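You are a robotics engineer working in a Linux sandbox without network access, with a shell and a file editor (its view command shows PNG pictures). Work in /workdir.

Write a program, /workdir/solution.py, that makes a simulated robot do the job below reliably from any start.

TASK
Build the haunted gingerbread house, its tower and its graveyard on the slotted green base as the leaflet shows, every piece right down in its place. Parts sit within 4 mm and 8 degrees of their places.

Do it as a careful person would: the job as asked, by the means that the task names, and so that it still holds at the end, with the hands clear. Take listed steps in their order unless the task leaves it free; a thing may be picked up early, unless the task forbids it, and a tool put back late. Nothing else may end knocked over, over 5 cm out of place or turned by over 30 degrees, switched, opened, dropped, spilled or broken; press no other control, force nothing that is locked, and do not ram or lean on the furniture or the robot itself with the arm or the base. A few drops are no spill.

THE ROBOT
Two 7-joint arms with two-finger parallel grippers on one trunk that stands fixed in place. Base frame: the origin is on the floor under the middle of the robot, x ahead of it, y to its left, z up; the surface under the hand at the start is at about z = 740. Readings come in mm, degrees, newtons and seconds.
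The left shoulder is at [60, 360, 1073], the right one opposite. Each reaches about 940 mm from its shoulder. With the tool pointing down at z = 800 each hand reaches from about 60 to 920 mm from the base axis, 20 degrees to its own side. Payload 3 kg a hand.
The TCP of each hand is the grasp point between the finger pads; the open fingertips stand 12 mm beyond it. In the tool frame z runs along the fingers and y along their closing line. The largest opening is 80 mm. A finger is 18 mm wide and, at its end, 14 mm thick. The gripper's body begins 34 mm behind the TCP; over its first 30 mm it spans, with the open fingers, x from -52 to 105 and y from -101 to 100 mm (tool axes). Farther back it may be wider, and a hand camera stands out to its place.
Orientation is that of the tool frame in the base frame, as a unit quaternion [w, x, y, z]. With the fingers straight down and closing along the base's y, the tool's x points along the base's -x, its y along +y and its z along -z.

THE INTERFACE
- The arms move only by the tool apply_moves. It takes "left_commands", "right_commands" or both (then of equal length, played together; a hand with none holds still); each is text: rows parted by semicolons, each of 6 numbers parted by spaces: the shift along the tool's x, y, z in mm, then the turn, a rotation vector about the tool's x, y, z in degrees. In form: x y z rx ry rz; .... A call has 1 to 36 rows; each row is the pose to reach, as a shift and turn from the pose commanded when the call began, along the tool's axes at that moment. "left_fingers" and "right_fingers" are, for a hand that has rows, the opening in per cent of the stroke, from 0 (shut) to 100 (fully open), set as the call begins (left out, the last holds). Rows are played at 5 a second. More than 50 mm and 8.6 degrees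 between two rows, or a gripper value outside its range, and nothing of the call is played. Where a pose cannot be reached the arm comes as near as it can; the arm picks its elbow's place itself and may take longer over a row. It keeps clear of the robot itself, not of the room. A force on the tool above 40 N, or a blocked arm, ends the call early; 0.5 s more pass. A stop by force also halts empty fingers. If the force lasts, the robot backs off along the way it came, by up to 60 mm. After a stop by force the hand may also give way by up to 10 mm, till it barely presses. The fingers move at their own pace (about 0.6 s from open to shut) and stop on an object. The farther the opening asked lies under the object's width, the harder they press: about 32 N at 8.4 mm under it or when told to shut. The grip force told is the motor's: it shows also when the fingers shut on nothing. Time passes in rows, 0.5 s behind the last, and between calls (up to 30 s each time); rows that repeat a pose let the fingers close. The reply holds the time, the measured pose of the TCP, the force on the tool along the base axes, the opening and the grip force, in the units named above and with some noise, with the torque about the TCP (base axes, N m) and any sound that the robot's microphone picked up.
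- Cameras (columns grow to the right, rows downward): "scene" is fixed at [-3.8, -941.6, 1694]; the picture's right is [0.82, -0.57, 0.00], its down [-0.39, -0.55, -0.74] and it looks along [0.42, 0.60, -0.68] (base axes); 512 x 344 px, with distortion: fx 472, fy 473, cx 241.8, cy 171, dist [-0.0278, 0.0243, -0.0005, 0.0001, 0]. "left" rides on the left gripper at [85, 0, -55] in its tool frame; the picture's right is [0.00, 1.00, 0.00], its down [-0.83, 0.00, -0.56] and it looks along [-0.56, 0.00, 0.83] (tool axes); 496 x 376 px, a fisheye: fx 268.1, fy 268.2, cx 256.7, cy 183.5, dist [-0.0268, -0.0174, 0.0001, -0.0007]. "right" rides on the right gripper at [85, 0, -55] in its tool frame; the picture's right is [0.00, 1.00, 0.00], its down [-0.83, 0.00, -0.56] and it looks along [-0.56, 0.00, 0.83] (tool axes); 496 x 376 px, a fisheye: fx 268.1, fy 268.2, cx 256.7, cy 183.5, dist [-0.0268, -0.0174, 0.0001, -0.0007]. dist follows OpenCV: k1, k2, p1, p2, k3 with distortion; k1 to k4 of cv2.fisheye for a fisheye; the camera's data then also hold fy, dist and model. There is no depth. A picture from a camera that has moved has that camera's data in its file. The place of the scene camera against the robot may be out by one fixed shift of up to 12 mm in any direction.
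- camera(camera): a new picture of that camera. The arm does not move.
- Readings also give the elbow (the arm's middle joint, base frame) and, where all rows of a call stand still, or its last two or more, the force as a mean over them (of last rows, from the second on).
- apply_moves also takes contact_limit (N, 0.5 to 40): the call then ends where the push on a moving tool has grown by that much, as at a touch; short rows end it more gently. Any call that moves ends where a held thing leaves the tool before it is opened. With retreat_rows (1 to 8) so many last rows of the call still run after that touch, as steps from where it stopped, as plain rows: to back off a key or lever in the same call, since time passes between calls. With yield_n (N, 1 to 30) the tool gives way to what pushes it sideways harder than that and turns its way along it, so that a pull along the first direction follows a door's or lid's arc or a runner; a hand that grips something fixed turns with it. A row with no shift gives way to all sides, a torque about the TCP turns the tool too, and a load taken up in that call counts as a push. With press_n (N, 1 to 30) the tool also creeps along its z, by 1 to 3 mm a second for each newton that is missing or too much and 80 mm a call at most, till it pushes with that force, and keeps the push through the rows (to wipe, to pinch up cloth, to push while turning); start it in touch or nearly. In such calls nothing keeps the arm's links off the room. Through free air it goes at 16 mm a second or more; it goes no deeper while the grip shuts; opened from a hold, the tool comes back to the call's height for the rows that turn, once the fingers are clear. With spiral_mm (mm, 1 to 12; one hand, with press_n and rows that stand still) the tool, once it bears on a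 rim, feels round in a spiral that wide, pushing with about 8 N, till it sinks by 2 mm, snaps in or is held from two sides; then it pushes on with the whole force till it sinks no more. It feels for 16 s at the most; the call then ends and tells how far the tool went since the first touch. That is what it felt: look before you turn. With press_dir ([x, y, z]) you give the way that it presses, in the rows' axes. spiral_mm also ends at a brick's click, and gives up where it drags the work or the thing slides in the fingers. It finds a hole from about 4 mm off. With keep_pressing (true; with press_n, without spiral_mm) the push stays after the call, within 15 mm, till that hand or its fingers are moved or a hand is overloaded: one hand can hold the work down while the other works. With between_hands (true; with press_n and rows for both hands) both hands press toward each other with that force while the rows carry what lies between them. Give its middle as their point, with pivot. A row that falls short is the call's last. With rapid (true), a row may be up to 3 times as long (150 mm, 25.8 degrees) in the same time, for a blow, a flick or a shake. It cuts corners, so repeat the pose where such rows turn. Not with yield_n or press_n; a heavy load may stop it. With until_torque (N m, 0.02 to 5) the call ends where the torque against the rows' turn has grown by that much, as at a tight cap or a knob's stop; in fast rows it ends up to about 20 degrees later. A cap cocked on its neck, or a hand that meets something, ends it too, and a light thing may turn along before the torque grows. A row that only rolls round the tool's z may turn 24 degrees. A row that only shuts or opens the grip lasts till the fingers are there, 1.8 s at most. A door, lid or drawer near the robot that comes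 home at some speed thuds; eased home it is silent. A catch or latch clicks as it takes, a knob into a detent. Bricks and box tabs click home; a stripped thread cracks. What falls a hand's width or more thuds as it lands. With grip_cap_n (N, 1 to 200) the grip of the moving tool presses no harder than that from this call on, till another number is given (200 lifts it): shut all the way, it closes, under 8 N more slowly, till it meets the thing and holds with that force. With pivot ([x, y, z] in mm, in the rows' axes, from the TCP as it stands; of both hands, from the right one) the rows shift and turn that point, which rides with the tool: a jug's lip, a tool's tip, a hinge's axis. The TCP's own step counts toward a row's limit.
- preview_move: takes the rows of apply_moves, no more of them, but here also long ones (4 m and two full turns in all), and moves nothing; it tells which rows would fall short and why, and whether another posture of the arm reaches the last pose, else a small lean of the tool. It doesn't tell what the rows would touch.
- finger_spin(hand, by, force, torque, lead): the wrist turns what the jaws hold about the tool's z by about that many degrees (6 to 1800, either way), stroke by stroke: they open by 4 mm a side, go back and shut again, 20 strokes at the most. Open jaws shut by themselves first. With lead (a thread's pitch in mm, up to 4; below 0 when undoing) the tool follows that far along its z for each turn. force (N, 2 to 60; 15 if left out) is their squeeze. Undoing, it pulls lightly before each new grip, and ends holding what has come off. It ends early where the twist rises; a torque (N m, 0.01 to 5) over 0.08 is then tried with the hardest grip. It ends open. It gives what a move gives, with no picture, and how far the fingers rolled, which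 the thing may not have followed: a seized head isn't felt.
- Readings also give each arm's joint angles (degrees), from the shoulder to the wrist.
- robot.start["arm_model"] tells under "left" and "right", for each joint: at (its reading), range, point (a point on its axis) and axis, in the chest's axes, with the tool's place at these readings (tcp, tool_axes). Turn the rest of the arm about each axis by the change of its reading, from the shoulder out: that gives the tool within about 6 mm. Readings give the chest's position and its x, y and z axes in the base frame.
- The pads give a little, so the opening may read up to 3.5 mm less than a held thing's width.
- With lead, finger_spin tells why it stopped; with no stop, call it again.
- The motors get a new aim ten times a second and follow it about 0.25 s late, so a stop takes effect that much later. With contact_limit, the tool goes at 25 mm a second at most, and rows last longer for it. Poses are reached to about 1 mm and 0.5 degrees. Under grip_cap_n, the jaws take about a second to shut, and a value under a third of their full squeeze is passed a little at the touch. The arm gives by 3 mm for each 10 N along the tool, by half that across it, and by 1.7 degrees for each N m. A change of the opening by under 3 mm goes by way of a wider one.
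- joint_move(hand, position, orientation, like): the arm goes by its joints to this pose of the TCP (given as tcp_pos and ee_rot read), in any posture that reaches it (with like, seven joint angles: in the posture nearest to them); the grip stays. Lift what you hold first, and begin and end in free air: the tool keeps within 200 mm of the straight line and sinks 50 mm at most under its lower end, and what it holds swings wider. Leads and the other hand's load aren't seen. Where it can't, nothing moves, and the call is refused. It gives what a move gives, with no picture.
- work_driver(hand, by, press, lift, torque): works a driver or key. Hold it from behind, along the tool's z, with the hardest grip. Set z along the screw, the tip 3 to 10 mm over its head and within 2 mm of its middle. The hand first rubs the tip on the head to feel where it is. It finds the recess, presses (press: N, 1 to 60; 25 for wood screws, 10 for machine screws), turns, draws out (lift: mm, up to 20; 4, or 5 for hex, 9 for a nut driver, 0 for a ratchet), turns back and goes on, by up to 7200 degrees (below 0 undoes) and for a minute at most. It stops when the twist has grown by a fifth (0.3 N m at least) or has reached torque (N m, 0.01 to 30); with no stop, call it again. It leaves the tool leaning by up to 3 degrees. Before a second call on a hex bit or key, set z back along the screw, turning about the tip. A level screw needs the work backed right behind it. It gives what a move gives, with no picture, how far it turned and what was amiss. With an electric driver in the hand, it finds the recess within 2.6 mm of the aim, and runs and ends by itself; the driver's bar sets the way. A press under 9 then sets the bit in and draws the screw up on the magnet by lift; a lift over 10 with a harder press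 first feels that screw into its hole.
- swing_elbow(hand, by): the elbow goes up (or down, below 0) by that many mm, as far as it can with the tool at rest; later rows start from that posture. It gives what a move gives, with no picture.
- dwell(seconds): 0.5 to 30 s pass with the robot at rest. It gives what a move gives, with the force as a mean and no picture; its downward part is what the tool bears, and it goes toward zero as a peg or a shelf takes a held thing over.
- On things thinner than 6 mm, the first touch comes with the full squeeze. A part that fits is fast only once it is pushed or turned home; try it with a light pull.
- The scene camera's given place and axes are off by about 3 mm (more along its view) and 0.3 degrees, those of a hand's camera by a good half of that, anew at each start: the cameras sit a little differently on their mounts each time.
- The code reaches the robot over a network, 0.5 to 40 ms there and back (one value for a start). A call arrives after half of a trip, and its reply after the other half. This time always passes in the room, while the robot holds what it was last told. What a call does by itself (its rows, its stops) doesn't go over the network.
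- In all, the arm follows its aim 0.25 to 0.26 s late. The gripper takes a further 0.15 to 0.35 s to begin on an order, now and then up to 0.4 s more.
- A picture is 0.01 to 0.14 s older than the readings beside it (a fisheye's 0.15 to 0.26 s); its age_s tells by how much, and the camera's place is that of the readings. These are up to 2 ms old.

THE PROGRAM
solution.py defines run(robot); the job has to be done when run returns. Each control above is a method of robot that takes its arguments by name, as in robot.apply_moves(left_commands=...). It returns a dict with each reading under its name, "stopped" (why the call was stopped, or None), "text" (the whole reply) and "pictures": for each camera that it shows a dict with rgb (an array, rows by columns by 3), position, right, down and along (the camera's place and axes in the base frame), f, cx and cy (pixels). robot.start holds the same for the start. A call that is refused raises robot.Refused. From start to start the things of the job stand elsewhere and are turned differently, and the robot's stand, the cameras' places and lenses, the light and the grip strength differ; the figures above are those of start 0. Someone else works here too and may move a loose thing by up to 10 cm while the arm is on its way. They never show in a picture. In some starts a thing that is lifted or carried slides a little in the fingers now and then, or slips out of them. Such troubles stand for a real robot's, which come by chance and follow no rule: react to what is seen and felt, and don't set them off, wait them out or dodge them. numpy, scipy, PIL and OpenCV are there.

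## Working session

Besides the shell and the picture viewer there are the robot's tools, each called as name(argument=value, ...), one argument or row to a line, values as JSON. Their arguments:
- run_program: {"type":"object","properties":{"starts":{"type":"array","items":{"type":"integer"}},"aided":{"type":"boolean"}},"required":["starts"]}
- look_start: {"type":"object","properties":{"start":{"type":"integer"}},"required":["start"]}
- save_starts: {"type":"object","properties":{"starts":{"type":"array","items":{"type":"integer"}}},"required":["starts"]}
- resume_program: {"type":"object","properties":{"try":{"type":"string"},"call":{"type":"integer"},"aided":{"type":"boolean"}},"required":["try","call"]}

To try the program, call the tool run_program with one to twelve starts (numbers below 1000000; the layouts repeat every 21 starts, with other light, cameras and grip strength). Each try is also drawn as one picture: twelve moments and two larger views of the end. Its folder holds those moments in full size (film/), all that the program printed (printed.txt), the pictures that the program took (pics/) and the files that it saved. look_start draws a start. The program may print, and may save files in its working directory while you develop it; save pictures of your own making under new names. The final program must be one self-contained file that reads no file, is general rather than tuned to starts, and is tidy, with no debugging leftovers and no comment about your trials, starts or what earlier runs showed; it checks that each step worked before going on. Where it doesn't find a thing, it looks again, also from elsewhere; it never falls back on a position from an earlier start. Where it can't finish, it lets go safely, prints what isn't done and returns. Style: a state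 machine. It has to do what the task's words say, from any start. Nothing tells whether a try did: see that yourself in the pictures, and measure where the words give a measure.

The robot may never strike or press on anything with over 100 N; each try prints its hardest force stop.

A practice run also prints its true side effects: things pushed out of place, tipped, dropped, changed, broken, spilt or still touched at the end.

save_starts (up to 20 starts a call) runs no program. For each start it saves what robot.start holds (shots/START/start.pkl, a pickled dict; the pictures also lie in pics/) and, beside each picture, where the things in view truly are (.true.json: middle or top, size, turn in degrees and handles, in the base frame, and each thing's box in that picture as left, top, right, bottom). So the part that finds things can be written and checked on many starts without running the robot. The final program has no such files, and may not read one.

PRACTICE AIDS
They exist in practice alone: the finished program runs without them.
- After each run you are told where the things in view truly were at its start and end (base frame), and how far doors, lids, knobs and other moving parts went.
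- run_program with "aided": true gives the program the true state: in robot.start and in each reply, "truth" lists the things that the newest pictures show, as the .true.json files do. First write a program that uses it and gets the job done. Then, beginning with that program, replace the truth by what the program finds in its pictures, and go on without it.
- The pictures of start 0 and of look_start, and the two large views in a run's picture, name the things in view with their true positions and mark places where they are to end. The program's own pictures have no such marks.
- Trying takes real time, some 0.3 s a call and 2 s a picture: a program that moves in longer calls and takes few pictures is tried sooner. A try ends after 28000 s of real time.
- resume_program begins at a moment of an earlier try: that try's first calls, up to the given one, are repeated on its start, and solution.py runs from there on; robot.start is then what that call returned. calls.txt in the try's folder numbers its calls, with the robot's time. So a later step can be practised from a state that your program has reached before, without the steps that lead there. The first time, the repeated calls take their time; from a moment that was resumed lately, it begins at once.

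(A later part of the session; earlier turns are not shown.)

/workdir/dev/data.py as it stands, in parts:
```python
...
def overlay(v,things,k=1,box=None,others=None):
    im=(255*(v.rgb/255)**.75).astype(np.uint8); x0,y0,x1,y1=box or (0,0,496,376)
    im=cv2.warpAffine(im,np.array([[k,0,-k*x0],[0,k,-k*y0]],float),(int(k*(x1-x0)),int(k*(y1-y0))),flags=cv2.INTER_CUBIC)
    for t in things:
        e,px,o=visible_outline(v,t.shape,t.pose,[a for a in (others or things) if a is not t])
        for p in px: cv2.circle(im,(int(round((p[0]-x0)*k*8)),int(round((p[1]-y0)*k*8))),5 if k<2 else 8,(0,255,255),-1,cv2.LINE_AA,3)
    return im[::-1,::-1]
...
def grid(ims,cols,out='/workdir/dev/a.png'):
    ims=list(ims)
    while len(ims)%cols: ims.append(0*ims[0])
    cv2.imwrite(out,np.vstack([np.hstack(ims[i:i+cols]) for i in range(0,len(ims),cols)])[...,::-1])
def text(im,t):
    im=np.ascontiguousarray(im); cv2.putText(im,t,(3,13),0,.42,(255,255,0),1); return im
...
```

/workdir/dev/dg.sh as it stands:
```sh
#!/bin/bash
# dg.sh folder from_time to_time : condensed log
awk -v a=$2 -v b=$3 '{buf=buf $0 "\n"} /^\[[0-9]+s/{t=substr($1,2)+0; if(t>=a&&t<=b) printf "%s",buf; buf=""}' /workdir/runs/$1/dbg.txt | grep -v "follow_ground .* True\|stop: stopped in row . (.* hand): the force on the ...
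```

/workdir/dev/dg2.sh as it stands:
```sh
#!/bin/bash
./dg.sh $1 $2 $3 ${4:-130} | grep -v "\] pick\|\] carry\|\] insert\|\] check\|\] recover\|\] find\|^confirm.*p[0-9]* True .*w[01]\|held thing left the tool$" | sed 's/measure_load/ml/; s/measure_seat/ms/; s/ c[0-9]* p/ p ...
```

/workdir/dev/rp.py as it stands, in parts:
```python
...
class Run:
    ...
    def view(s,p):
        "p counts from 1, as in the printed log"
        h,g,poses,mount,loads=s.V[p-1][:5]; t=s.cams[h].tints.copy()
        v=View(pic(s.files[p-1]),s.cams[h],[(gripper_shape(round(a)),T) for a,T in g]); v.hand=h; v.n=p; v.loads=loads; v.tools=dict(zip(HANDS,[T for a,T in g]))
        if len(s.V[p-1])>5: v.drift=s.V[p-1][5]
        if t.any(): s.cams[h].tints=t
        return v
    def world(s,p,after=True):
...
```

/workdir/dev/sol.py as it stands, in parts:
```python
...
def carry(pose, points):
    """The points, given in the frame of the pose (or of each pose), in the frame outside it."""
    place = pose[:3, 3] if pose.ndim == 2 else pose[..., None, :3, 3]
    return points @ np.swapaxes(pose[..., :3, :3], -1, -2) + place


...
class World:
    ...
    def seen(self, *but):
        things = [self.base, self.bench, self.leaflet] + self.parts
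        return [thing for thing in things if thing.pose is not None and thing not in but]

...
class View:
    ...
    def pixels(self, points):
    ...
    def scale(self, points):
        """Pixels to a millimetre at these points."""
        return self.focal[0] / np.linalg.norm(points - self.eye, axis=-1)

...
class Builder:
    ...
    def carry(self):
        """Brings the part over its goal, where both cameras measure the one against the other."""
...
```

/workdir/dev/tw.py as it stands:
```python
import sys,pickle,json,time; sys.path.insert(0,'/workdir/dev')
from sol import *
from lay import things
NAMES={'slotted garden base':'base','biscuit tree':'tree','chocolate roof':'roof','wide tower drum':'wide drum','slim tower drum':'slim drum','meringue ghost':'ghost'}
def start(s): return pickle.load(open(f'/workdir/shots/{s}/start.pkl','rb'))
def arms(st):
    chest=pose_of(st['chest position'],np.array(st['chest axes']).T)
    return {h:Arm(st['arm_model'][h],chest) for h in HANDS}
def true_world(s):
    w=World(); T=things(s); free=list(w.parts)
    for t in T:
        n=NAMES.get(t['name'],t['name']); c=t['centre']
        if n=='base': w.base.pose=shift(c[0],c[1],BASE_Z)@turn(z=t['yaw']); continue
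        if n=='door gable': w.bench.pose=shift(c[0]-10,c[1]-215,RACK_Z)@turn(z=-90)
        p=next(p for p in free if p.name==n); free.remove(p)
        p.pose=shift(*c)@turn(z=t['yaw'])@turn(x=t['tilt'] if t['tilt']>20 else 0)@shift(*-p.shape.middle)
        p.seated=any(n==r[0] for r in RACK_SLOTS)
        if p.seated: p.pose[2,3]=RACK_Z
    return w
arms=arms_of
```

run_program(
  starts=[88,92,94,95,100,104],
)

```text
start 88: the program ran to its end; ended at 1576 s after 765 calls; force stops 0; side effects: none; picture: runs/020_start88/film.png
truly, at the start (base frame, mm): slotted garden base middle [730.0, -42.0, 760.0], turned -90.0 degrees; door gable middle [740.0, 173.0, 813.0], turned -90.0 degrees; window gable middle [830.0, 173.0, 813.0], turned -90.0 degrees; side wall middle [685.0, 173.0, 789.0], turned -90.0 degrees; side wall middle [740.0, 278.0, 789.0], turned -90.0 degrees; biscuit tree middle [830.0, 278.0, 805.0], turned -90.0 degrees; fence middle [630.0, 173.0, 775.0], turned -90.0 degrees; fence middle [685.0, 278.0, 775.0], turned -90.0 degrees; gravestone middle [618.0, -237.0, 778.0], turned -90.0 degrees; gravestone middle [618.0, -295.0, 778.0], turned -90.0 degrees; gravestone middle [618.0, -353.0, 778.0], turned -90.0 degrees; chocolate roof middle [900.0, -339.0, 783.0], turned 28.0 degrees; chimney middle [692.0, -428.0, 769.0], turned -126.0 degrees; wide tower drum middle [583.0, -161.0, 783.0], turned 174.0 degrees; slim tower drum middle [570.0, -324.0, 777.0], turned -92.0 degrees; spire middle [884.0, -98.0, 781.0], turned -24.0 degrees
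truly, at the end (base frame, mm): slotted garden base middle [731.0, -42.0, 760.0], turned -90.0 degrees; door gable middle [725.0, -16.0, 817.0], turned -90.0 degrees; side wall middle [761.0, -59.0, 793.0], turned 0.0 degrees; biscuit tree middle [830.0, 279.0, 805.0], turned -90.0 degrees; fence middle [630.0, 173.0, 775.0], turned -90.0 degrees; fence middle [685.0, 278.0, 775.0], turned -90.0 degrees; gravestone middle [619.0, -237.0, 778.0], turned -90.0 degrees; gravestone middle [619.0, -295.0, 778.0], turned -90.0 degrees; gravestone middle [619.0, -353.0, 778.0], turned -90.0 degrees; chocolate roof middle [760.0, -16.0, 858.0], turned 90.0 degrees; chimney middle [760.0, -16.0, 903.0], turned -180.0 degrees; wide tower drum middle [772.0, -114.0, 790.0], turned 90.0 degrees; slim tower drum middle [772.0, -114.0, 836.0], turned -2.0 degrees; spire middle [772.0, -114.0, 880.0], turned 124.0 degrees; meringue ghost middle [568.0, -100.0, 776.0], turned 8.0 degrees; sugar pumpkin middle [663.0, -283.0, 781.0], turned -155.0 degrees
lift: the wide drum has left the fingers
carry: the slim drum is not in its place
carry: the slim drum is not in its place
carry: the slim drum is not in its place
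insert: the spire stopped 10 mm short
insert: the spire stopped 6 mm short
carry: the right arm was stopped on its way: stopped in row 15 (right hand): the held thing left the tool; the commanded pose is now the measured one
not done: step 7, pumpkin
not done: step 7, ghost
not done: step 7, tree
not done: step 8, gravestone
not done: step 8, gravestone
not done: step 8, gravestone
not done: step 9, fence
not done: step 9, fence
sim 1576 s, real 1968 s, cpu 309 s, mem 371 MB

start 92: the program ran to its end; ended at 1333 s after 711 calls; force stops 0; side effects: none; picture: runs/020_start92/film.png
truly, at the start (base frame, mm): slotted garden base middle [680.0, 8.0, 760.0], turned -90.0 degrees; door gable middle [690.0, 223.0, 813.0], turned -90.0 degrees; window gable middle [780.0, 223.0, 813.0], turned -90.0 degrees; side wall middle [635.0, 223.0, 789.0], turned -90.0 degrees; side wall middle [690.0, 328.0, 789.0], turned -90.0 degrees; biscuit tree middle [780.0, 328.0, 805.0], turned -90.0 degrees; fence middle [580.0, 223.0, 775.0], turned -90.0 degrees; fence middle [635.0, 328.0, 775.0], turned -90.0 degrees; gravestone middle [568.0, -187.0, 778.0], turned -90.0 degrees; gravestone middle [568.0, -245.0, 778.0], turned -90.0 degrees; gravestone middle [568.0, -303.0, 778.0], turned -90.0 degrees; chocolate roof middle [820.0, -289.0, 783.0], turned 8.0 degrees; chimney middle [532.0, -203.0, 769.0], turned 175.0 degrees; wide tower drum middle [654.0, -404.0, 771.0], turned -165.0 degrees; slim tower drum middle [828.0, -44.0, 777.0], turned -88.0 degrees; spire middle [735.0, -195.0, 781.0], turned 9.0 degrees
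truly, at the end (base frame, mm): slotted garden base middle [679.0, 7.0, 760.0], turned -89.0 degrees; door gable middle [674.0, 32.0, 817.0], turned -89.0 degrees; side wall middle [709.0, -9.0, 793.0], turned 1.0 degrees; side wall middle [708.0, 74.0, 793.0], turned 0.0 degrees; biscuit tree middle [718.0, 117.0, 809.0], turned -89.0 degrees; fence middle [602.0, 96.0, 779.0], turned -90.0 degrees; fence middle [604.0, -65.0, 779.0], turned -89.0 degrees; gravestone middle [645.0, -63.0, 782.0], turned 91.0 degrees; gravestone middle [644.0, -25.0, 782.0], turned -89.0 degrees; gravestone middle [645.0, -102.0, 782.0], turned 91.0 degrees; chocolate roof middle [709.0, 33.0, 858.0], turned 91.0 degrees; chimney middle [709.0, 33.0, 903.0], turned -89.0 degrees; wide tower drum middle [722.0, -64.0, 790.0], turned 180.0 degrees; slim tower drum middle [722.0, -65.0, 836.0], turned -90.0 degrees; spire middle [722.0, -65.0, 880.0], turned -112.0 degrees; meringue ghost middle [644.0, 115.0, 784.0], turned -89.0 degrees
looking: no free way for the left arm
sim 1333 s, real 1764 s, cpu 211 s, mem 356 MB

start 94: the program ran to its end; ended at 1231 s after 659 calls; force stops 0; side effects: none; picture: runs/020_start94/film.png
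truly, at the start (base frame, mm): slotted garden base middle [580.0, 58.0, 760.0], turned -90.0 degrees; door gable middle [590.0, 273.0, 813.0], turned -90.0 degrees; window gable middle [680.0, 273.0, 813.0], turned -90.0 degrees; side wall middle [535.0, 273.0, 789.0], turned -90.0 degrees; side wall middle [590.0, 378.0, 789.0], turned -90.0 degrees; biscuit tree middle [680.0, 378.0, 805.0], turned -90.0 degrees; fence middle [480.0, 273.0, 775.0], turned -90.0 degrees; fence middle [535.0, 378.0, 775.0], turned -90.0 degrees; gravestone middle [468.0, -137.0, 778.0], turned -90.0 degrees; gravestone middle [468.0, -195.0, 778.0], turned -90.0 degrees; gravestone middle [468.0, -253.0, 778.0], turned -90.0 degrees; chocolate roof middle [678.0, -204.0, 788.0], turned -90.0 degrees; chimney middle [461.0, -361.0, 757.0], turned -168.0 degrees; wide tower drum middle [696.0, -317.0, 783.0], turned -166.0 degrees; slim tower drum middle [545.0, -365.0, 765.0], turned -157.0 degrees; spire middle [621.0, -355.0, 769.0], turned -25.0 degrees
truly, at the end (base frame, mm): slotted garden base middle [581.0, 57.0, 760.0], turned -90.0 degrees; door gable middle [575.0, 82.0, 817.0], turned -90.0 degrees; side wall middle [611.0, 41.0, 793.0], turned 0.0 degrees; biscuit tree middle [620.0, 168.0, 809.0], turned -89.0 degrees; fence middle [480.0, 273.0, 775.0], turned -90.0 degrees; fence middle [535.0, 378.0, 775.0], turned -90.0 degrees; gravestone middle [485.0, -126.0, 778.0], turned -128.0 degrees; gravestone middle [545.0, 26.0, 782.0], turned 90.0 degrees; gravestone middle [583.0, -1.0, 772.0], turned 95.0 degrees; chocolate roof middle [609.0, 82.0, 858.0], turned 90.0 degrees; chimney middle [609.0, 82.0, 903.0], turned -90.0 degrees; wide tower drum middle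 [623.0, -14.0, 790.0], turned 90.0 degrees; slim tower drum middle [623.0, -13.0, 836.0], turned -93.0 degrees; spire middle [623.0, -12.0, 880.0], turned 103.0 degrees; meringue ghost middle [547.0, 165.0, 784.0], turned -91.0 degrees; sugar pumpkin middle [541.0, 123.0, 778.0], turned -19.0 degrees
insert: the gravestone stopped 6 mm short
carry: the gravestone does not show in the fingers
carry: the gravestone does not show in the fingers
carry: the gravestone does not show in the fingers
carry: the gravestone does not show in the fingers
carry: the gravestone does not show in the fingers
not done: step 8, gravestone
not done: step 8, gravestone
not done: step 9, fence
not done: step 9, fence
sim 1231 s, real 1656 s, cpu 185 s, mem 395 MB

start 95: the program ran to its end; ended at 1891 s after 899 calls; force stops 0; side effects: none; picture: runs/020_start95/film.png
truly, at the start (base frame, mm): slotted garden base middle [580.0, 58.0, 760.0], turned -90.0 degrees; door gable middle [590.0, 273.0, 813.0], turned -90.0 degrees; window gable middle [680.0, 273.0, 813.0], turned -90.0 degrees; side wall middle [535.0, 273.0, 789.0], turned -90.0 degrees; side wall middle [590.0, 378.0, 789.0], turned -90.0 degrees; biscuit tree middle [680.0, 378.0, 805.0], turned -90.0 degrees; fence middle [480.0, 273.0, 775.0], turned -90.0 degrees; fence middle [535.0, 378.0, 775.0], turned -90.0 degrees; gravestone middle [468.0, -137.0, 778.0], turned -90.0 degrees; gravestone middle [468.0, -195.0, 778.0], turned -90.0 degrees; gravestone middle [468.0, -253.0, 778.0], turned -90.0 degrees; chocolate roof middle [678.0, -204.0, 788.0], turned -90.0 degrees; chimney middle [391.0, -181.0, 757.0], turned -2.0 degrees; wide tower drum middle [428.0, -26.0, 783.0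], turned 10.0 degrees; slim tower drum middle [430.0, 82.0, 777.0], turned -13.0 degrees; spire middle [661.0, -314.0, 781.0], turned 120.0 degrees
truly, at the end (base frame, mm): slotted garden base middle [583.0, 59.0, 760.0], turned -90.0 degrees; door gable middle [579.0, 83.0, 817.0], turned -89.0 degrees; window gable middle [651.0, 84.0, 817.0], turned -90.0 degrees; side wall middle [614.0, 42.0, 793.0], turned 0.0 degrees; biscuit tree middle [623.0, 169.0, 809.0], turned 90.0 degrees; fence middle [480.0, 273.0, 775.0], turned -90.0 degrees; fence middle [535.0, 378.0, 775.0], turned -90.0 degrees; gravestone middle [429.0, -193.0, 755.0], turned 23.0 degrees; gravestone middle [561.0, 38.0, 792.0], turned 36.0 degrees; gravestone middle [521.0, 12.0, 772.0], turned 60.0 degrees; chocolate roof middle [616.0, 84.0, 859.0], turned -90.0 degrees; chimney middle [616.0, 84.0, 903.0], turned -180.0 degrees; wide tower drum middle [625.0, -13.0, 790.0], turned -88.0 degrees; slim tower drum middle [626.0, -13.0, 836.0], turned 88.0 degrees; spire middle [626.0, -13.0, 880.0], turned 108.0 degrees; meringue ghost middle [549.0, 166.0, 784.0], turned -90.0 degrees
carry: no free way for the right arm
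carry: no free way for the right arm
carry: no free way for the right arm
carry: no free way for the right arm
carry: no free way for the right arm
carry: no free way for the right arm
carry: there is nowhere to put the ghost as it is held
carry: there is nowhere to put the ghost as it is held
carry: there is nowhere to put the ghost as it is held
carry: there is nowhere to put the ghost as it is held
carry: there is nowhere to put the ghost as it is held
carry: there is nowhere to put the ghost as it is held
lift: the gravestone has left the fingers
not done: step 8, gravestone
not done: step 8, gravestone
not done: step 8, gravestone
not done: step 9, fence
not done: step 9, fence
sim 1891 s, real 2509 s, cpu 346 s, mem 402 MB

start 100: the program ran to its end; ended at 2004 s after 972 calls; force stops 1, the hardest at 40 N; side effects: none; picture: runs/020_start100/film.png
truly, at the start (base frame, mm): slotted garden base middle [786.0, 111.0, 760.0], turned 1.0 degrees; door gable middle [740.0, 273.0, 813.0], turned -90.0 degrees; window gable middle [830.0, 273.0, 813.0], turned -90.0 degrees; side wall middle [685.0, 273.0, 789.0], turned -90.0 degrees; side wall middle [740.0, 378.0, 789.0], turned -90.0 degrees; biscuit tree middle [830.0, 378.0, 805.0], turned -90.0 degrees; fence middle [630.0, 273.0, 775.0], turned -90.0 degrees; fence middle [685.0, 378.0, 775.0], turned -90.0 degrees; gravestone middle [618.0, -137.0, 778.0], turned -90.0 degrees; gravestone middle [618.0, -195.0, 778.0], turned -90.0 degrees; gravestone middle [618.0, -253.0, 778.0], turned -90.0 degrees; chocolate roof middle [872.0, -248.0, 783.0], turned 167.0 degrees; chimney middle [667.0, -386.0, 750.0], turned -108.0 degrees; wide tower drum middle [817.0, -130.0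, 783.0], turned -25.0 degrees; slim tower drum middle [770.0, -67.0, 768.0], turned 165.0 degrees; spire middle [566.0, -173.0, 781.0], turned -112.0 degrees
truly, at the end (base frame, mm): slotted garden base middle [669.0, 57.0, 760.0], turned -13.0 degrees; door gable middle [644.0, 58.0, 817.0], turned -13.0 degrees; window gable middle [659.0, 126.0, 817.0], turned -13.0 degrees; side wall middle [611.0, 101.0, 793.0], turned 77.0 degrees; biscuit tree middle [830.0, 378.0, 805.0], turned -90.0 degrees; fence middle [630.0, 273.0, 775.0], turned -90.0 degrees; fence middle [685.0, 378.0, 775.0], turned -90.0 degrees; gravestone middle [617.0, -137.0, 778.0], turned -90.0 degrees; gravestone middle [617.0, -195.0, 778.0], turned -90.0 degrees; gravestone middle [617.0, -253.0, 778.0], turned -90.0 degrees; chocolate roof middle [651.0, 91.0, 858.0], turned 167.0 degrees; chimney middle [651.0, 90.0, 903.0], turned -103.0 degrees; wide tower drum middle [748.0, 83.0, 790.0], turned 79.0 degrees; slim tower drum middle [748.0, 82.0, 836.0], turned -13.0 degrees; spire middle [747.0, 82.0, 880.0], turned -132.0 degrees; meringue ghost middle [557.0, 48.0, 784.0], turned -12.0 degrees
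survey: the left arm was stopped on its way: stopped in row 3 (right hand): the force on the tool passed its limit at 40 N (the readings are from after the stop); the commanded pose is now the measured one
carry: the right arm was stopped on its way: stopped in row 29 (right hand): the held thing left the tool; the commanded pose is now the measured one
insert: the ghost stopped 5 mm short
not done: step 7, ghost
not done: step 7, tree
not done: step 8, gravestone
not done: step 8, gravestone
not done: step 8, gravestone
not done: step 9, fence
not done: step 9, fence
sim 2004 s, real 2776 s, cpu 412 s, mem 358 MB

start 104: the program ran to its end; ended at 1236 s after 660 calls; force stops 0; side effects: none; picture: runs/020_start104/film.png
truly, at the start (base frame, mm): slotted garden base middle [730.0, -42.0, 760.0], turned -90.0 degrees; door gable middle [740.0, 173.0, 813.0], turned -90.0 degrees; window gable middle [830.0, 173.0, 813.0], turned -90.0 degrees; side wall middle [685.0, 173.0, 789.0], turned -90.0 degrees; side wall middle [740.0, 278.0, 789.0], turned -90.0 degrees; biscuit tree middle [830.0, 278.0, 805.0], turned -90.0 degrees; fence middle [630.0, 173.0, 775.0], turned -90.0 degrees; fence middle [685.0, 278.0, 775.0], turned -90.0 degrees; gravestone middle [618.0, -237.0, 778.0], turned -90.0 degrees; gravestone middle [618.0, -295.0, 778.0], turned -90.0 degrees; gravestone middle [618.0, -353.0, 778.0], turned -90.0 degrees; chocolate roof middle [914.0, -339.0, 783.0], turned 161.0 degrees; chimney middle [590.0, -112.0, 769.0], turned -1.0 degrees; wide tower drum middle [889.0, -213.0, 783.0], turned -14.0 degrees; slim tower drum middle [545.0, -218.0, 765.0], turned -137.0 degrees; spire middle [792.0, -328.0, 781.0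], turned 59.0 degrees
truly, at the end (base frame, mm): slotted garden base middle [733.0, -48.0, 760.0], turned -91.0 degrees; door gable middle [728.0, -22.0, 817.0], turned -91.0 degrees; window gable middle [798.0, -23.0, 817.0], turned -91.0 degrees; side wall middle [762.0, -64.0, 793.0], turned -1.0 degrees; side wall middle [763.0, 19.0, 793.0], turned -1.0 degrees; biscuit tree middle [774.0, 62.0, 809.0], turned -91.0 degrees; fence middle [658.0, 43.0, 779.0], turned 88.0 degrees; fence middle [655.0, -116.0, 779.0], turned -91.0 degrees; gravestone middle [696.0, -79.0, 782.0], turned -91.0 degrees; gravestone middle [694.0, -155.0, 782.0], turned 89.0 degrees; gravestone middle [695.0, -117.0, 782.0], turned 87.0 degrees; chocolate roof middle [764.0, -23.0, 858.0], turned -91.0 degrees; chimney middle [763.0, -23.0, 903.0], turned 179.0 degrees; wide tower drum middle [773.0, -119.0, 790.0], turned 89.0 degrees; slim tower drum middle [773.0, -119.0, 836.0], turned -92.0 degrees; spire middle [773.0, -120.0, 880.0], turned 96.0 degrees
insert: the ghost stopped 6 mm short
insert: the ghost stopped 5 mm short
looking: no free way for the left arm
pick: no free way for the left arm
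carry: the gravestone does not show in the fingers
sim 1236 s, real 1669 s, cpu 151 s, mem 348 MB
```

```bash
cd /workdir/dev; cat p2m.out; ./dg2.sh 020_start88 380 1600 | cut -c1-125 | head -120
```

```text
20 34s **NONE pumpkin grav:r4
3 100s BASE [  0. -65.] yaw -13 hardest 4.3 65s early chim:r0 early pump:r0 wind:l8 wide:r6>bench wide:r1 slim:r8>bench slim:r0 pump:r3 ghos:r7 tree:l4>bench tree:l0 grav:r4 grav:r5 fenc:l4>bench fenc:r1
16 236s BASE [ -0. -45.] yaw -15 hardest 4.3 138s early slim:r0 early pump:r0 wide:r4>bench wide:l0 **NONE slim drum chim:r4 ghos:r9>bench ghos:r1 grav:r4 grav:r5
19 54s BASE [  0. -45.] yaw -16 hardest 2.7 18s wide:r5>bench wide:r0 grav:r4 fenc:l4>bench fenc:r1
ml side wall p43 True [-0.1,-0.8,0.8,0.4,-0.3,-0.2] e0.81 n1242  
release [0.5,-0.5,-0.1,-0.2,-0.1,-0.1] F [-0.6,0.5,0.1] gap 60.3 lean 19
ms side wall p45 True [0.2,0.3,-0.2,0.1,-0.1,0.6] e0.72 n1124 w0.89 
[412s p45] plan side wall left cost 1.6 w7 lean 30 -> base side wall step 2
ml side wall p48 True [-4.1,1.3,-1.3,0.2,-0.7,-0.1] e0.53 n966  
release [-0.1,-0.4,-0.9,-0.2,-0.1,0] F [-0.2,0,-0.3] gap 6.6 lean 30
ms side wall p50 True [0,-0.5,0.4,-0.2,0.1,-0.8] e0.51 n969 w0.66 
[455s p50] plan window gable left cost 1.0 w7 lean 30 -> base window gable step 2
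ml window gable p53 True [-0.6,-1,-0.5,0.1,0.3,0.1] e0.67 n1039  
release [-0.1,0,0.7,0,0.2,0.3] F [-0.5,0.4,0.3] gap 6.6 lean 30
ms window gable p55 True [0.3,-0.1,-0.7,0.3,-0.1,-0.1] e0.68 n877 w0.95 
[495s p55] plan door gable left cost 0.0 w7 lean 0 -> base door gable step 3
ml door gable p58 True [0.2,-0.6,-0.6,-0.2,0.1,-0] e0.66 n1407  
release [0.6,-0.5,0.1,0.3,-0.1,-0.3] F [0.4,-0.5,0.5] gap 6.6 lean 1
ms door gable p60 True [-0.1,-0.5,0,-0.9,0,0] e0.57 n1320 w0.87 
[538s p60] plan roof right cost 0.8 w22 lean 23 -> base roof step 4
ml roof p63 True [0.4,0,-0.9,-0.4,-0.1,-0] e0.91 n1216  
release [0.9,0.1,0.3,0,-0.2,0.2] F [1.2,-0.5,0.8] gap 21.6 lean 30
ms roof p65 True [-0.4,-0.2,-0.3,-0.1,0.1,-0.2] e0.83 n1171 w1.14 
[577s p65] plan wide drum right cost 0.1 w40 lean 0 -> base wide drum step 5
!! lift: the wide drum has left the fingers
search wide drum p68 True ([581.7,-161.9,761.5],0,False) e0.71 n329 w1.07 faced 26.1
search wide drum p69 True ([582,-161.4,761.5],0,False) e0.75 n625 w1.21 faced 50.7
[617s p69] plan wide drum right cost 0.1 w40 lean 0 -> base wide drum step 5
ml wide drum p72 True [0.6,0,-0.2,0.2,-0.1,0.1] e0.76 n381  faced 40.0
stop: row 1 (right hand): it sank and bears again,or is held fro F [-0.1,0.5,-0.3] spiral [[-1.1,-1.5,-9.4]]
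release [2.5,-0.6,0.3,-0.3,-0.3,0.1] F [-0.1,0.5,-0.3] gap 39.7 lean 1
ms wide drum p74 True [-1.2,0.1,-0.4,0.4,0.4,-1.6] e0.62 n419 w1.00 faced 32.0
[669s p74] plan slim drum right cost 0.0 w32 lean 0 -> wide drum slim drum step 5
ml slim drum p77 True [-0.5,0.1,0.3,-0.2,-0.4,-1.5] e0.66 n369  faced 49.5
release [-0.3,0.3,0.2,0,0.1,0.2] F [0.2,0.4,-1.1] gap 30.7 lean 0
ms slim drum p79 True [0.8,0,-0.1,-0.4,0,1.3] e0.64 n351 w0.89 faced 41.2
[707s p79] plan spire right cost 0.4 w42 lean 1 -> slim drum spire step 6
confirm spire p80 False [0,0,0,0,0,0] e0.51 n264 w0.42 
search spire p82 True ([739.5,-231.6,775.7],32,False) e0.79 n257 w0.86 
search spire p83 True ([739.3,-230.7,775.7],33,False) e0.69 n483 w0.68 
[732s p83] plan spire right cost 0.9 w42 lean 4 -> slim drum spire step 6
confirm spire p84 False [0,0,0,0,0,-0] e0.49 n265 w0.29 
search spire p86 True ([739.7,-231,775.7],33,False) e0.73 n257 w0.74 
search spire p87 True ([739.2,-232,776],30,False) e0.55 n458 w0.62 
search spire p88 True ([739.7,-231.1,775.7],33,False) e0.68 n709 w0.82 
search spire p89 True ([739.7,-231.1,775.7],33,False) e0.68 n963 w0.83 
[806s p89] plan spire right cost 0.4 w42 lean 3 -> slim drum spire step 6
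confirm spire p90 False [0,0,0,0,0,-0] e0.47 n266 w0.30 
search spire p92 True ([739.7,-231.3,775.7],34,False) e0.71 n257 w0.72 
search spire p93 True ([732.8,-237.2,786.7],117,False) e0.48 n460 w0.60 
search spire p94 True ([739.6,-231.6,775.7],33,False) e0.69 n725 w0.82 
search spire p95 True ([739.6,-231.5,775.7],33,False) e0.68 n979 w0.86 
[859s p95] plan spire right cost 0.9 w42 lean 4 -> slim drum spire step 6
confirm spire p96 False [0,0,0,0,0,0] e0.51 n267 w0.39 
search spire p98 True ([739.7,-231.7,775.7],33,False) e0.75 n259 w0.75 
search spire p99 True ([736.7,-232.4,778.6],30,False) e0.54 n469 w0.60 
search spire p100 True ([739.1,-231.6,775.8],28,False) e0.63 n717 w0.78 
[914s p100] plan spire right cost 0.3 w42 lean 13 -> slim drum spire step 6
confirm spire p101 False [0,0,0,0,0,-0] e0.53 n264 w0.38 
search spire p103 True ([738.6,-231.9,775.9],29,False) e0.67 n260 w0.71 
search spire p104 True ([732,-238.3,786.6],114,False) e0.48 n460 w0.62 
search spire p105 True ([739.1,-231.8,775.7],33,False) e0.65 n716 w0.79 
search spire p106 True ([739.7,-231.9,775.7],32,False) e0.64 n984 w0.84 
[955s p106] plan spire right cost 0.6 w42 lean 4 -> slim drum spire step 6
confirm spire p107 False [0,0,0,0,0,0] e0.53 n262 w0.40 
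search spire p109 True ([739.7,-231.6,775.7],33,False) e0.72 n259 w0.74 
search spire p110 True ([738.9,-231.7,776],27,False) e0.54 n460 w0.60 
[997s p110] plan spire right cost 0.3 w42 lean 12 -> slim drum spire step 6
ml spire p113 True [-0.7,0.1,1.4,15,-1.4,-0.1] e0.48 n341  
confirm slim drum p114 False [0,0,0,0,0,0] e0.41 n62 w0.21 faced 19.5
!! carry: the slim drum is not in its place
confirm slim drum p115 False [0,0,0,0,0,0] e0.24 n68 w0.15 faced 19.5
!! carry: the slim drum is not in its place
confirm slim drum p116 False [0,0,0,0,0,0] e0.34 n65 w0.16 faced 19.5
!! carry: the slim drum is not in its place
ml spire p118 True [-0.1,2.2,-3.9,12.3,0.2,-0.4] e0.48 n348  
ml spire p120 True [0.2,-0.1,-1.2,0.8,-0.3,-0] e0.48 n319  
ml spire p121 True [-0.4,-0.9,1.7,-9.5,-0.1,-0] e0.60 n249  
ml spire p123 True [0.3,1.1,-1.5,9.2,-0.1,-0.2] e0.50 n342  
ml spire p124 True [-0.5,-0.9,-0.4,-10.4,-0.2,0.1] e0.61 n252  
stop: None F [0.2,2.8,7.8] spiral [[0.7,-4.8,1.3]]
!! insert: the spire stopped 10 mm short
ml spire p125 True [0.1,-0.4,0.2,-0.3,-0.2,0] e0.60 n246  
stop: None F [-2.9,3.1,6] spiral [[-0.4,1.3,-2.3]]
!! insert: the spire stopped 6 mm short
ml spire p126 True [0.3,0.1,3.1,13.1,0,-0.4] e0.64 n222  
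ml spire p128 True [0.4,0.1,-2.9,17.2,-0.3,-0.5] e0.55 n309  
ml spire p129 True [0,-0.1,0.3,-0.3,0,0.1] e0.57 n225  
release [-0.6,-0.1,-0.9,0.1,-0.1,-0.2] F [0.3,-0.2,0.9] gap 38.7 lean 28
[1147s p129] plan slim drum right cost 0.0 w32 lean 0 -> wide drum slim drum step 5
ml slim drum p132 True [-0.3,0.2,0.1,-0.2,0,1.5] e0.64 n379  faced 49.9
release [-0.4,0.5,0.4,0,0.1,0] F [-0.4,-0.4,-0.2] gap 31.2 lean 0
ms slim drum p134 True [-0.3,-0.2,-0.4,0,-0.2,-3] e0.68 n374 w0.96 faced 40.1
[1181s p134] plan spire right cost 0.4 w42 lean 19 -> slim drum spire step 6
confirm spire p135 False [0,0,0,0,0,-0] e0.39 n262 w0.36 
search spire p137 True ([740.9,-225.4,775.7],33,False) e0.78 n279 w0.85 
search spire p138 True ([741.1,-225.2,775.7],32,False) e0.69 n479 w0.80 
[1204s p138] plan spire right cost 0.3 w42 lean 17 -> slim drum spire step 6
ml spire p141 True [-0.3,-1.7,-0.5,-0.7,0.1,-0] e0.53 n382  
release [0,0.8,0.3,-0.2,-0.2,-0.1] F [1.1,0.7,0.1] gap 40.6 lean 15
ms spire p143 True [0.4,-0.9,-0.3,0.5,0.2,0.1] e0.68 n437 w0.86 
[1249s p143] plan chimney right cost 0.1 w22 lean 10 -> roof chimney step 6
ml chimney p146 True [0.5,-0.1,-0.7,0.7,0.9,-0.1] e0.91 n336  
release [-0.3,1.2,0.8,-0.1,-0.1,-0.1] F [-0.1,0.3,1.4] gap 20.8 lean 11
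ms chimney p148 True [0.1,-0.5,-0.5,0,0.1,-0.5] e0.58 n322 w0.65 
[1285s p148] plan pumpkin right cost 3.0 w29 lean 45 -> base pumpkin step 7
stop: row 15 (right hand): the held thing left the tool; the comm F [0.9,0.9,0.3]  []
!! carry: the right arm was stopped on its way: row 15 (right hand): the held thing left the tool; the commanded pose is now 
search pumpkin p151 True ([666.8,-285.7,787.2],143,False) e0.91 n163 w0.94 
search pumpkin p152 True ([667.2,-285.3,787.3],144,False) e0.90 n327 w1.06 
[1339s p152] plan
[1425s p162] survey
[1425s p162] plan
[1496s p171] survey
[1496s p171] plan
[1576s p181] survey
[1576s p181] plan
[1576s p181] finish
```

View /workdir/runs/020_start88/film.png

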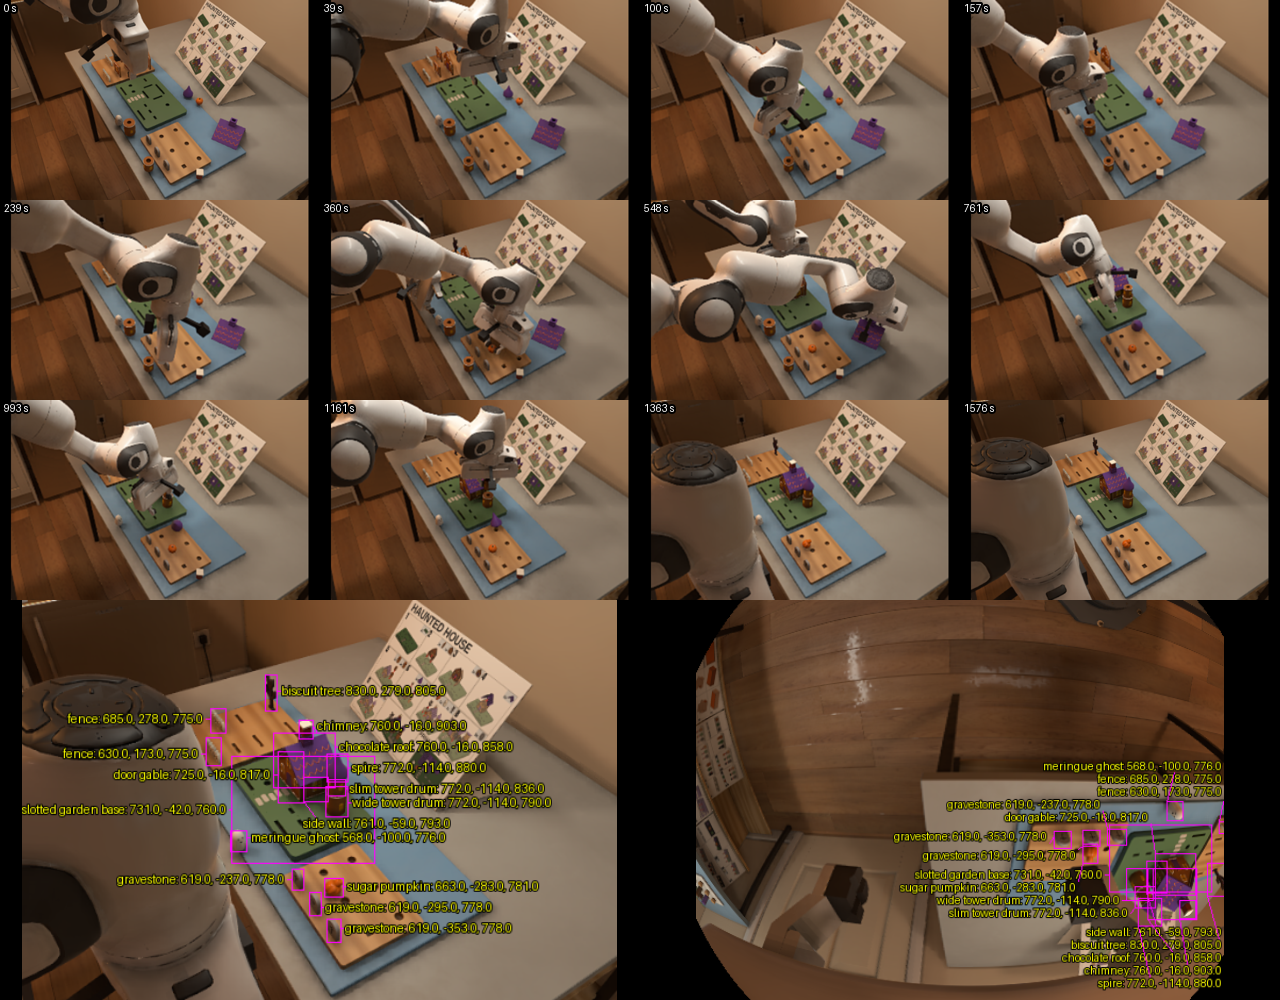

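```bash
cd /workdir/dev; echo ---94; ./dg2.sh 020_start94 830 1300 | cut -c1-120 | head -50; echo ---95; ./dg2.sh 020_start95 900 1900 | grep -v "^release\|^ms.*True" | cut -c1-120 | head -70
```

```text
---94
confirm grave p106 False [0,0,0,0,0,-0] e0.25 n361 w0.15 
search grave p106 True ([934,168.6,744.1],91,False) e0.32 n192 w0.57 
search grave p107 True ([897.8,152.1,743.7],89,False) e0.22 n328 w0.52 
search grave p108 True ([911.3,154.6,744.1],89,False) e0.20 n418 w0.52 
search grave p109 True ([944.5,165,744],88,False) e0.21 n434 w0.51 
search grave p110 True ([945,161.8,743.7],90,False) e0.23 n515 w0.55 
[878s p110] survey
[878s p110] plan grave left cost 3.9 w26 lean 30 -> base grave step 8
ml grave p113 True [-2.5,-0.6,-0.4,1.8,1.1,-1.9] e0.53 n214  
stop: None F [2.6,3.1,7.4] spiral [[3.1,-4.3,-2.3]]
!! insert: the grave stopped 6 mm short
ml grave p115 False [0,0,0,0,0,-0] e0.38 n198  
!! carry: the grave does not show in the fingers
ml grave p117 False [0,0,0,0,0,-0] e0.30 n145  
!! carry: the grave does not show in the fingers
ml grave p119 False [0,0,0,0,0,-0] e0.30 n146  
!! carry: the grave does not show in the fingers
ml grave p121 False [0,0,0,0,0,-0] e0.33 n244  
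!! carry: the grave does not show in the fingers
ml grave p123 False [0,0,0,0,0,0] e0.32 n123  
!! carry: the grave does not show in the fingers
release [0.1,-0.6,7.1,-0.2,0.3,0.2] F [0.3,0.2,0.5] gap 6.3 lean 32
search grave p125 True ([567.9,-0.9,778.8],99,False) e0.91 n65 w0.69 
search grave p126 True ([572.9,-0.6,776.7],98,False) e0.77 n217 w0.85 
[1035s p126] plan
[1099s p136] survey
[1099s p136] plan
[1167s p146] survey
[1167s p146] plan
[1231s p156] survey
[1231s p156] plan
[1231s p156] finish
---95
ml ghost p94 True [-0.2,-1.8,6,3.5,0.6,0.3] e0.73 n214  faced 1.7
[929s p94] plan ghost right cost 12.2 w27 lean 17 -> bench spire step 0
ml ghost p97 True [0.4,-1.6,-2.3,-6.5,-1.9,0] e0.75 n228  faced 1.7
ml ghost p99 True [-0.2,-1.8,4.5,2,0.5,0.3] e0.72 n213  faced 1.7
[990s p99] plan ghost right cost 12.6 w27 lean 31 -> bench spire step 0
ml ghost p102 True [0.5,-3,-1.1,-9.8,-2.6,0] e0.60 n222  faced 1.7
ml ghost p104 True [0.3,0.1,0,-1.4,-0.4,-0.1] e0.77 n241  faced 1.7
[1046s p106] plan ghost left cost 1.2 w26 lean 30 -> base ghost step 7
ml ghost p109 True [1.2,-0.4,-0.1,-0.3,-0.9,0] e0.75 n223  faced 1.7
[1111s p113] plan tree left cost 0.0 w7 lean 0 -> base tree step 7
ml tree p116 True [-1.7,0.3,-0.3,0,1.1,-0] e0.71 n738  
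stop: row 1 (left hand): it sank and bears again,or is held from F [0.4,0.2,-0.1] spiral [[0.1,-0.4,-9]]
[1163s p118] plan grave left cost 2.8 w26 lean 40 -> base grave step 8
ml grave p121 True [4.6,-8.2,-5.6,-11,-6.4,-0.7] e0.67 n209  
ml grave p123 True [-0.1,-0.1,0,-0.1,0,-0.2] e0.67 n211  
stop: None F [-1.8,-0.5,7.5] press []
ms grave p127 None [0,0.9,0,0,0,0] e0.29 n198 w0.13 
search grave p129 True ([533.5,5.3,772.8],83,False) e0.77 n143 w0.78 
search grave p130 True ([532.4,7.6,774.6],83,False) e0.60 n352 w0.83 
[1271s p130] plan
[1337s p140] survey
[1337s p140] plan grave left cost 2.9 w26 lean 40 -> base grave step 8
stop: row 4 (left hand): the held thing left the tool; the comman F [0.2,0.2,1]  []
!! lift: the grave has left the fingers
search grave p143 True ([428.8,-207.3,762.9],96,False) e0.69 n182 w0.74 
search grave p144 True ([434,-205.4,758.7],83,False) e0.64 n329 w0.74 
search grave p145 True ([434.3,-206.1,758.4],85,False) e0.52 n455 w0.71 
[1401s p145] plan grave left cost 2.8 w26 lean 40 -> base grave step 8
ml grave p148 True [-4.8,9.1,-0.7,12.1,7,-0.8] e0.63 n230  
ml grave p150 True [0.4,-0.1,0,-0.3,-0.2,-0.3] e0.69 n208  
stop: None F [-0.5,1,7.9] spiral [[-0.2,-0.1,-3]]
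ms grave p154 None [0.6,-0.1,0,0,0,-0] e0.17 n568 w0.12 
search grave p156 False None e0.38 n79 w0.36 
confirm grave p166 False [0,0,0,0,0,-0] e0.19 n368 w0.09 
search grave p166 True ([802.4,251.8,749.5],75,False) e0.37 n300 w0.54 
search grave p167 True ([815.8,290.4,760.6],109,False) e0.42 n294 w0.64 
search grave p168 True ([812.1,297.8,773.2],154,False) e0.40 n214 w0.58 
search grave p169 False None e0.25 n416 w0.29 
search grave p169 True ([791.2,-89.6,749.5],0,False) e0.25 n299 w0.46 
search grave p170 True ([824.5,-96.4,744.1],88,False) e0.45 n137 w0.57 
[1624s p170] survey
[1624s p170] plan
confirm grave p180 False [0,0,0,0,0,0] e0.24 n71 w0.36 
search grave p180 True ([802.2,268.7,750],72,False) e0.34 n307 w0.48 
search grave p181 True ([819.6,290.4,752.6],75,False) e0.34 n381 w0.56 
search grave p182 False None e0.34 n133 w0.34 
search grave p182 True ([838.9,308.4,774.7],155,False) e0.26 n386 w0.49 
search grave p183 False None e0.29 n347 w0.43 
search grave p183 False None e0.29 n228 w0.42 
[1735s p183] survey
confirm grave p193 False [0,0,0,0,0,-0] e0.20 n406 w0.11 
search grave p193 True ([815.2,-117.3,749.5],0,False) e0.26 n250 w0.46 
search grave p194 True ([810.1,-115.5,749.5],0,False) e0.24 n362 w0.45 
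[1816s p194] survey
[1816s p194] plan
[1891s p204] survey
[1891s p204] plan
[1891s p204] finish
```

```bash
cd /workdir/dev; ./dg.sh 020_start94 690 830 | cut -c1-130 | head -40; echo ---95;  ./dg2.sh 020_start95 640 900 | grep -v "^ms.*True" | cut -c1-120 | head -50; cat rp.py
```

```text
confirm gravestone p87 True [0.0,-0.1,0,0.1,0,0.0] e0.72 n118 w0.66 
[697s c411 p87] pick
measure_load gravestone p89 True [-2.2,0.4,-0.5,2.1,1.1,-2.1] e0.59 n225  
[715s c418 p89] carry
stop: row 1 (left hand): it sank and bears again,or is held from F [0.4,-0.6,0.2] spiral [[0.8,0.5,-10.2]]
release [1.5,-1.8,-7.7,-2.6,-1.5,0.9] F [0.4,-0.6,0.2] gap 5.9 lean 36
[736s c427 p89] insert
measure_seat gravestone p93 None [0.1,-0.1,0,0,0,-0.0] e0.19 n531 w0.15 
[750s c436 p93] check
search gravestone p95 True ([612.6,399.8,773.6],84,False) e0.91 n37 w0.48 
search gravestone p96 False None e0.45 n173 w0.17 
search gravestone p96 False None e0.47 n65 w0.36 
[776s c446 p96] find
---95
!! carry: no free way for the right arm
stop: row 10 (left hand): the force on the tool changed by as muc F [-0.1,-0.7,-0.1]  []
release [-195.3,265.6,-2.4,0.1,0.1,-5.2] F [-0.1,-0.7,-0.1] gap 23.0 lean 0
search ghost p72 True ([723.3,47.9,761.5],0,False) e0.86 n194 w0.97 
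search ghost p73 True ([723.2,48.6,761.5],0,False) e0.81 n361 w1.04 
[705s p77] plan ghost left cost 4.3 w25 lean 0 -> bench slim drum step 0
ml ghost p80 True [1.4,0.9,-0.8,0.8,-0.9,-0] e0.69 n236  faced 4.1
release [-0.5,-0.6,0.5,0.2,0.1,0] F [-0.4,-0.9,0.9] gap 22.6 lean 1
[758s p82] plan ghost right cost 0.9 w27 lean 30 -> base ghost step 7
ml ghost p85 True [1.9,2.4,6.1,-1.9,2.1,0.5] e0.81 n209  faced 4.1
ml ghost p86 True [-1,-0.4,0.6,-0.4,1.2,0] e0.86 n167  faced 4.1
!! carry: there is nowhere to put the ghost as it is held
!! carry: there is nowhere to put the ghost as it is held
!! carry: there is nowhere to put the ghost as it is held
!! carry: there is nowhere to put the ghost as it is held
!! carry: there is nowhere to put the ghost as it is held
!! carry: there is nowhere to put the ghost as it is held
release [-2.2,0.7,15.5,-0.2,0.7,0.1] F [-0.1,0.3,0.4] gap 24.8 lean 33
search ghost p88 True ([581.6,-233.6,779],97,False) e0.64 n202 w0.92 faced 1.3
search ghost p89 True ([581.8,-233.3,779.2],98,False) e0.67 n392 w1.01 faced 1.7
[850s p89] plan ghost right cost 13.1 w27 lean 23 -> bench spire step 0
ml ghost p92 True [0.3,-1.5,-2.2,-5.7,-1.5,-0] e0.73 n226  faced 1.7
from data import *
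class Run:
    def __init__(s,n):
        s.d=sorted(glob.glob(f'/workdir/runs/*_start{n}' if isinstance(n,int) else f'/workdir/runs/{n}'))[-1]
        s.L,s.V=pickle.load(open(s.d+'/log.pkl','rb'))
        s.files=[f for f in sorted(glob.glob(s.d+'/pics/*.png')) if '/000_' not in f]
        s.cams={h:Camera() for h in HANDS}
        for l in s.L:
            if l[5]:
                for h in HANDS: s.cams[h].mount,s.cams[h].tints=l[5][h][:2]
                break
    def view(s,p):
        "p counts from 1, as in the printed log"
        h,g,poses,mount,loads=s.V[p-1][:5]; t=s.cams[h].tints.copy()
        v=View(pic(s.files[p-1]),s.cams[h],[(gripper_shape(round(a)),T) for a,T in g]); v.hand=h; v.n=p; v.loads=loads; v.tools=dict(zip(HANDS,[T for a,T in g]))
        if len(s.V[p-1])>5: v.drift=s.V[p-1][5]
        if t.any(): s.cams[h].tints=t
        return v
    def world(s,p,after=True):
        "the world after the state that took picture p, or as it was when p was taken"
        w=World(); l=next(l for l in s.L if l[2]>=p) if after else [l for l in s.L if l[2]<p][-1]
        T=[w.base,w.bench,w.leaflet]+w.parts
        for t,x in zip(T,l[3]): t.pose,t.seated,t.faced,t.doubt=x
        if not after:
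            for t,x in zip(T,s.V[p-1][2]): t.pose=x
            for h,(i,it) in s.V[p-1][4].items(): w.parts[i].pose=s.V[p-1][1][HANDS.index(h)][1]@it
        for pl,i in zip(w.places,l[4]): pl.part=None if i is None else w.parts[i]
        return w
    def show(s,ps,name=None,k=1,cols=3,m=1.5,after=True,n=330):
        ims=[]
        for p in ps:
            v=s.view(p); w=s.world(p,after)
            if name:
                c=[q for q in w.seen() if q.name==name]; t=min(c,key=lambda q:min(np.linalg.norm(q.middle-T[:3,3]) for T in v.tools.values()))
                cc=v.pixels(t.middle); r=t.shape.radius*v.scale(t.middle)*m
                ims.append(text(cv2.resize(overlay(v,w.seen(),n/2/r,(cc[0]-r,cc[1]-r,cc[0]+r,cc[1]+r)),(n,n)),f'{p} {v.hand}'))
            else: ims.append(text(overlay(v,w.seen(),k),f'{p} {v.hand}'))
        grid(ims,cols)
if __name__=='__main__':
    a=sys.argv; R=Run(int(a[1]) if a[1].isdigit() else a[1]); ps=list(map(int,a[2].split(',')))
    R.show(ps,a[3].replace('_',' ') if len(a)>3 and a[3]!='-' else None,cols=min(len(ps),4 if len(a)>3 and a[3]!='-' else 3),after=len(a)<5)
```

```bash
cd /workdir/dev; export OMP_NUM_THREADS=1; cat > t.py <<'E'
from rp import *
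ims=[]
for run,ps in (('020_start94',(87,88,89,90,91)),('020_start95',(119,120,121,122,123))):
    R=Run(run)
    for p in ps:
        v=R.view(p); w=R.world(p,p not in(87,119))
        h='left'; T=v.tools[h]
        if p in (90,91): c=carry(w.base.pose,np.array([32,-36,15.]))
        else: c=T[:3,3]+ (40*T[:3,2] if p in (87,119) else 0)
        cc=v.pixels(c); r=38*v.scale(c); n=300
        ims.append(text(cv2.resize(overlay(v,w.seen(),n/2/r,(cc[0]-r,cc[1]-r,cc[0]+r,cc[1]+r)),(n,n)),f'{p} {v.hand}'))
grid(ims,5)
E
python t.py; cat data.py
```

```text
from tw import *
import glob
def pic(f):
    p=json.load(open(f.replace('.png','.json'))); p['rgb']=cv2.imread(f)[...,::-1].copy(); return p
def survey(s):
    d=glob.glob(f'/workdir/runs/01[23]_start{s}')[0]
    cams={h:Camera() for h in HANDS}; V=[]
    for f in sorted(glob.glob(d+'/pics/*.png')):
        if 'scene' in f: continue
        h=f.split('_')[-1][:-4]; p=pic(f)
        T=pose_of(p['position'],np.array([p['right'],p['down'],p['along']]).T)@inverse(LENS)
        v=View(p,cams[h],[(gripper_shape(80),T)]); v.file=f; v.hand=h; V.append(v)
    return V
def labels(v,w,step=2):
    "solid colour id per pixel, thing index"
    g=np.stack(np.meshgrid(np.arange(0,496,step),np.arange(0,376,step)),-1); rays=v.rays(g.reshape(-1,2).astype(float))
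    depth=np.where(rays[:,2]<0,(TABLE_Z-v.eye[2])/np.minimum(rays[:,2],-1e-6),np.inf)
    P=carry(inverse(w.bench.pose),v.eye+rays*np.minimum(depth,5000)[:,None]); lab=np.where((np.abs(P[:,0])<520)&(P[:,1]>-195)&(P[:,1]<185),PALE,-1)
    for t in w.seen():
        e,r=carry(inverse(t.pose),v.eye),rays@t.pose[:3,:3]
        near=np.nonzero(np.linalg.norm(np.cross(r,t.shape.middle-e),axis=1)<t.shape.radius)[0]
        if not len(near): continue
        for so in t.shape.solids:
            d=so.entry(e,r[near]); m=d<depth[near]; depth[near[m]]=d[m]; lab[near[m]]=so.colour if not getattr(t,'skip',0) else -1
    for sh,T in v.grippers: lab[sh.entry(T,v.eye,rays)<depth]=-1
    lab[np.linalg.norm(g.reshape(-1,2)-v.centre,axis=1)>245]=-1
    return lab.reshape(g.shape[:2])

def rays(v,pixels):
    flat=(pixels-v.centre)/v.focal; angle=bent=np.maximum(np.linalg.norm(flat,axis=-1,keepdims=True),1e-9)
    for _ in range(8): angle=np.minimum(bent/np.polyval(v.bend,angle**2),1.4)
    return np.concatenate([flat/bent*np.sin(angle),np.cos(angle)],-1)@v.pose[:3,:3].T
View.rays=rays
COL=np.array([(100,100,100),(80,140,255),(230,190,120),(0,160,0),(130,60,0),(160,0,200),(255,120,0),(220,0,0),(0,70,70),(70,0,40),(255,255,0),(0,0,60)],np.float32)
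def classes(v): return np.einsum('cij,ck->ijk',v.chances,COL).clip(0,255).astype(np.uint8)
def overlay(v,things,k=1,box=None,others=None):
    im=(255*(v.rgb/255)**.75).astype(np.uint8); x0,y0,x1,y1=box or (0,0,496,376)
    im=cv2.warpAffine(im,np.array([[k,0,-k*x0],[0,k,-k*y0]],float),(int(k*(x1-x0)),int(k*(y1-y0))),flags=cv2.INTER_CUBIC)
    for t in things:
        e,px,o=visible_outline(v,t.shape,t.pose,[a for a in (others or things) if a is not t])
        for p in px: cv2.circle(im,(int(round((p[0]-x0)*k*8)),int(round((p[1]-y0)*k*8))),5 if k<2 else 8,(0,255,255),-1,cv2.LINE_AA,3)
    return im[::-1,::-1]
def crop(v,t,things,n=200,m=1.25):
    c=v.pixels(t.middle); r=t.shape.radius*v.scale(t.middle)*m
    return cv2.resize(overlay(v,[t],n/2/r,(c[0]-r,c[1]-r,c[0]+r,c[1]+r),things),(n,n))
def grid(ims,cols,out='/workdir/dev/a.png'):
    ims=list(ims)
    while len(ims)%cols: ims.append(0*ims[0])
    cv2.imwrite(out,np.vstack([np.hstack(ims[i:i+cols]) for i in range(0,len(ims),cols)])[...,::-1])
def text(im,t):
    im=np.ascontiguousarray(im); cv2.putText(im,t,(3,13),0,.42,(255,255,0),1); return im
def load(d,sel=None):
    cams={h:Camera() for h in HANDS}; V=[]
    for f in sorted(glob.glob(d+'/pics/*.png')):
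        if 'scene' in f: continue
        h=f.split('_')[-1][:-4]; p=pic(f)
        T=pose_of(p['position'],np.array([p['right'],p['down'],p['along']]).T)@inverse(LENS)
        v=View(p,cams[h],[(gripper_shape(80),T)]); v.file=f; v.hand=h; v.n=int(f.split('/')[-1][:3]); V.append(v)
    return V
def staged(s):
    V=survey(s); w=World(); M,P=pickle.load(open(f'/workdir/dev/worlds/w{s}.pkl','rb'))
    V[0].camera.mount,V[1].camera.mount=M
    for t,(p,se) in zip([w.base,w.bench,w.leaflet]+w.parts,P): t.pose,t.seated=p,se
    return V,w
def part(w,n): return next(p for p in w.parts if p.name==n)
def raw(v,c,r,n):
    c,r=v.pixels(c),r*v.scale(c); return cv2.resize(overlay(v,[],n/2/r,(c[0]-r,c[1]-r,c[0]+r,c[1]+r)),(n,n))
```

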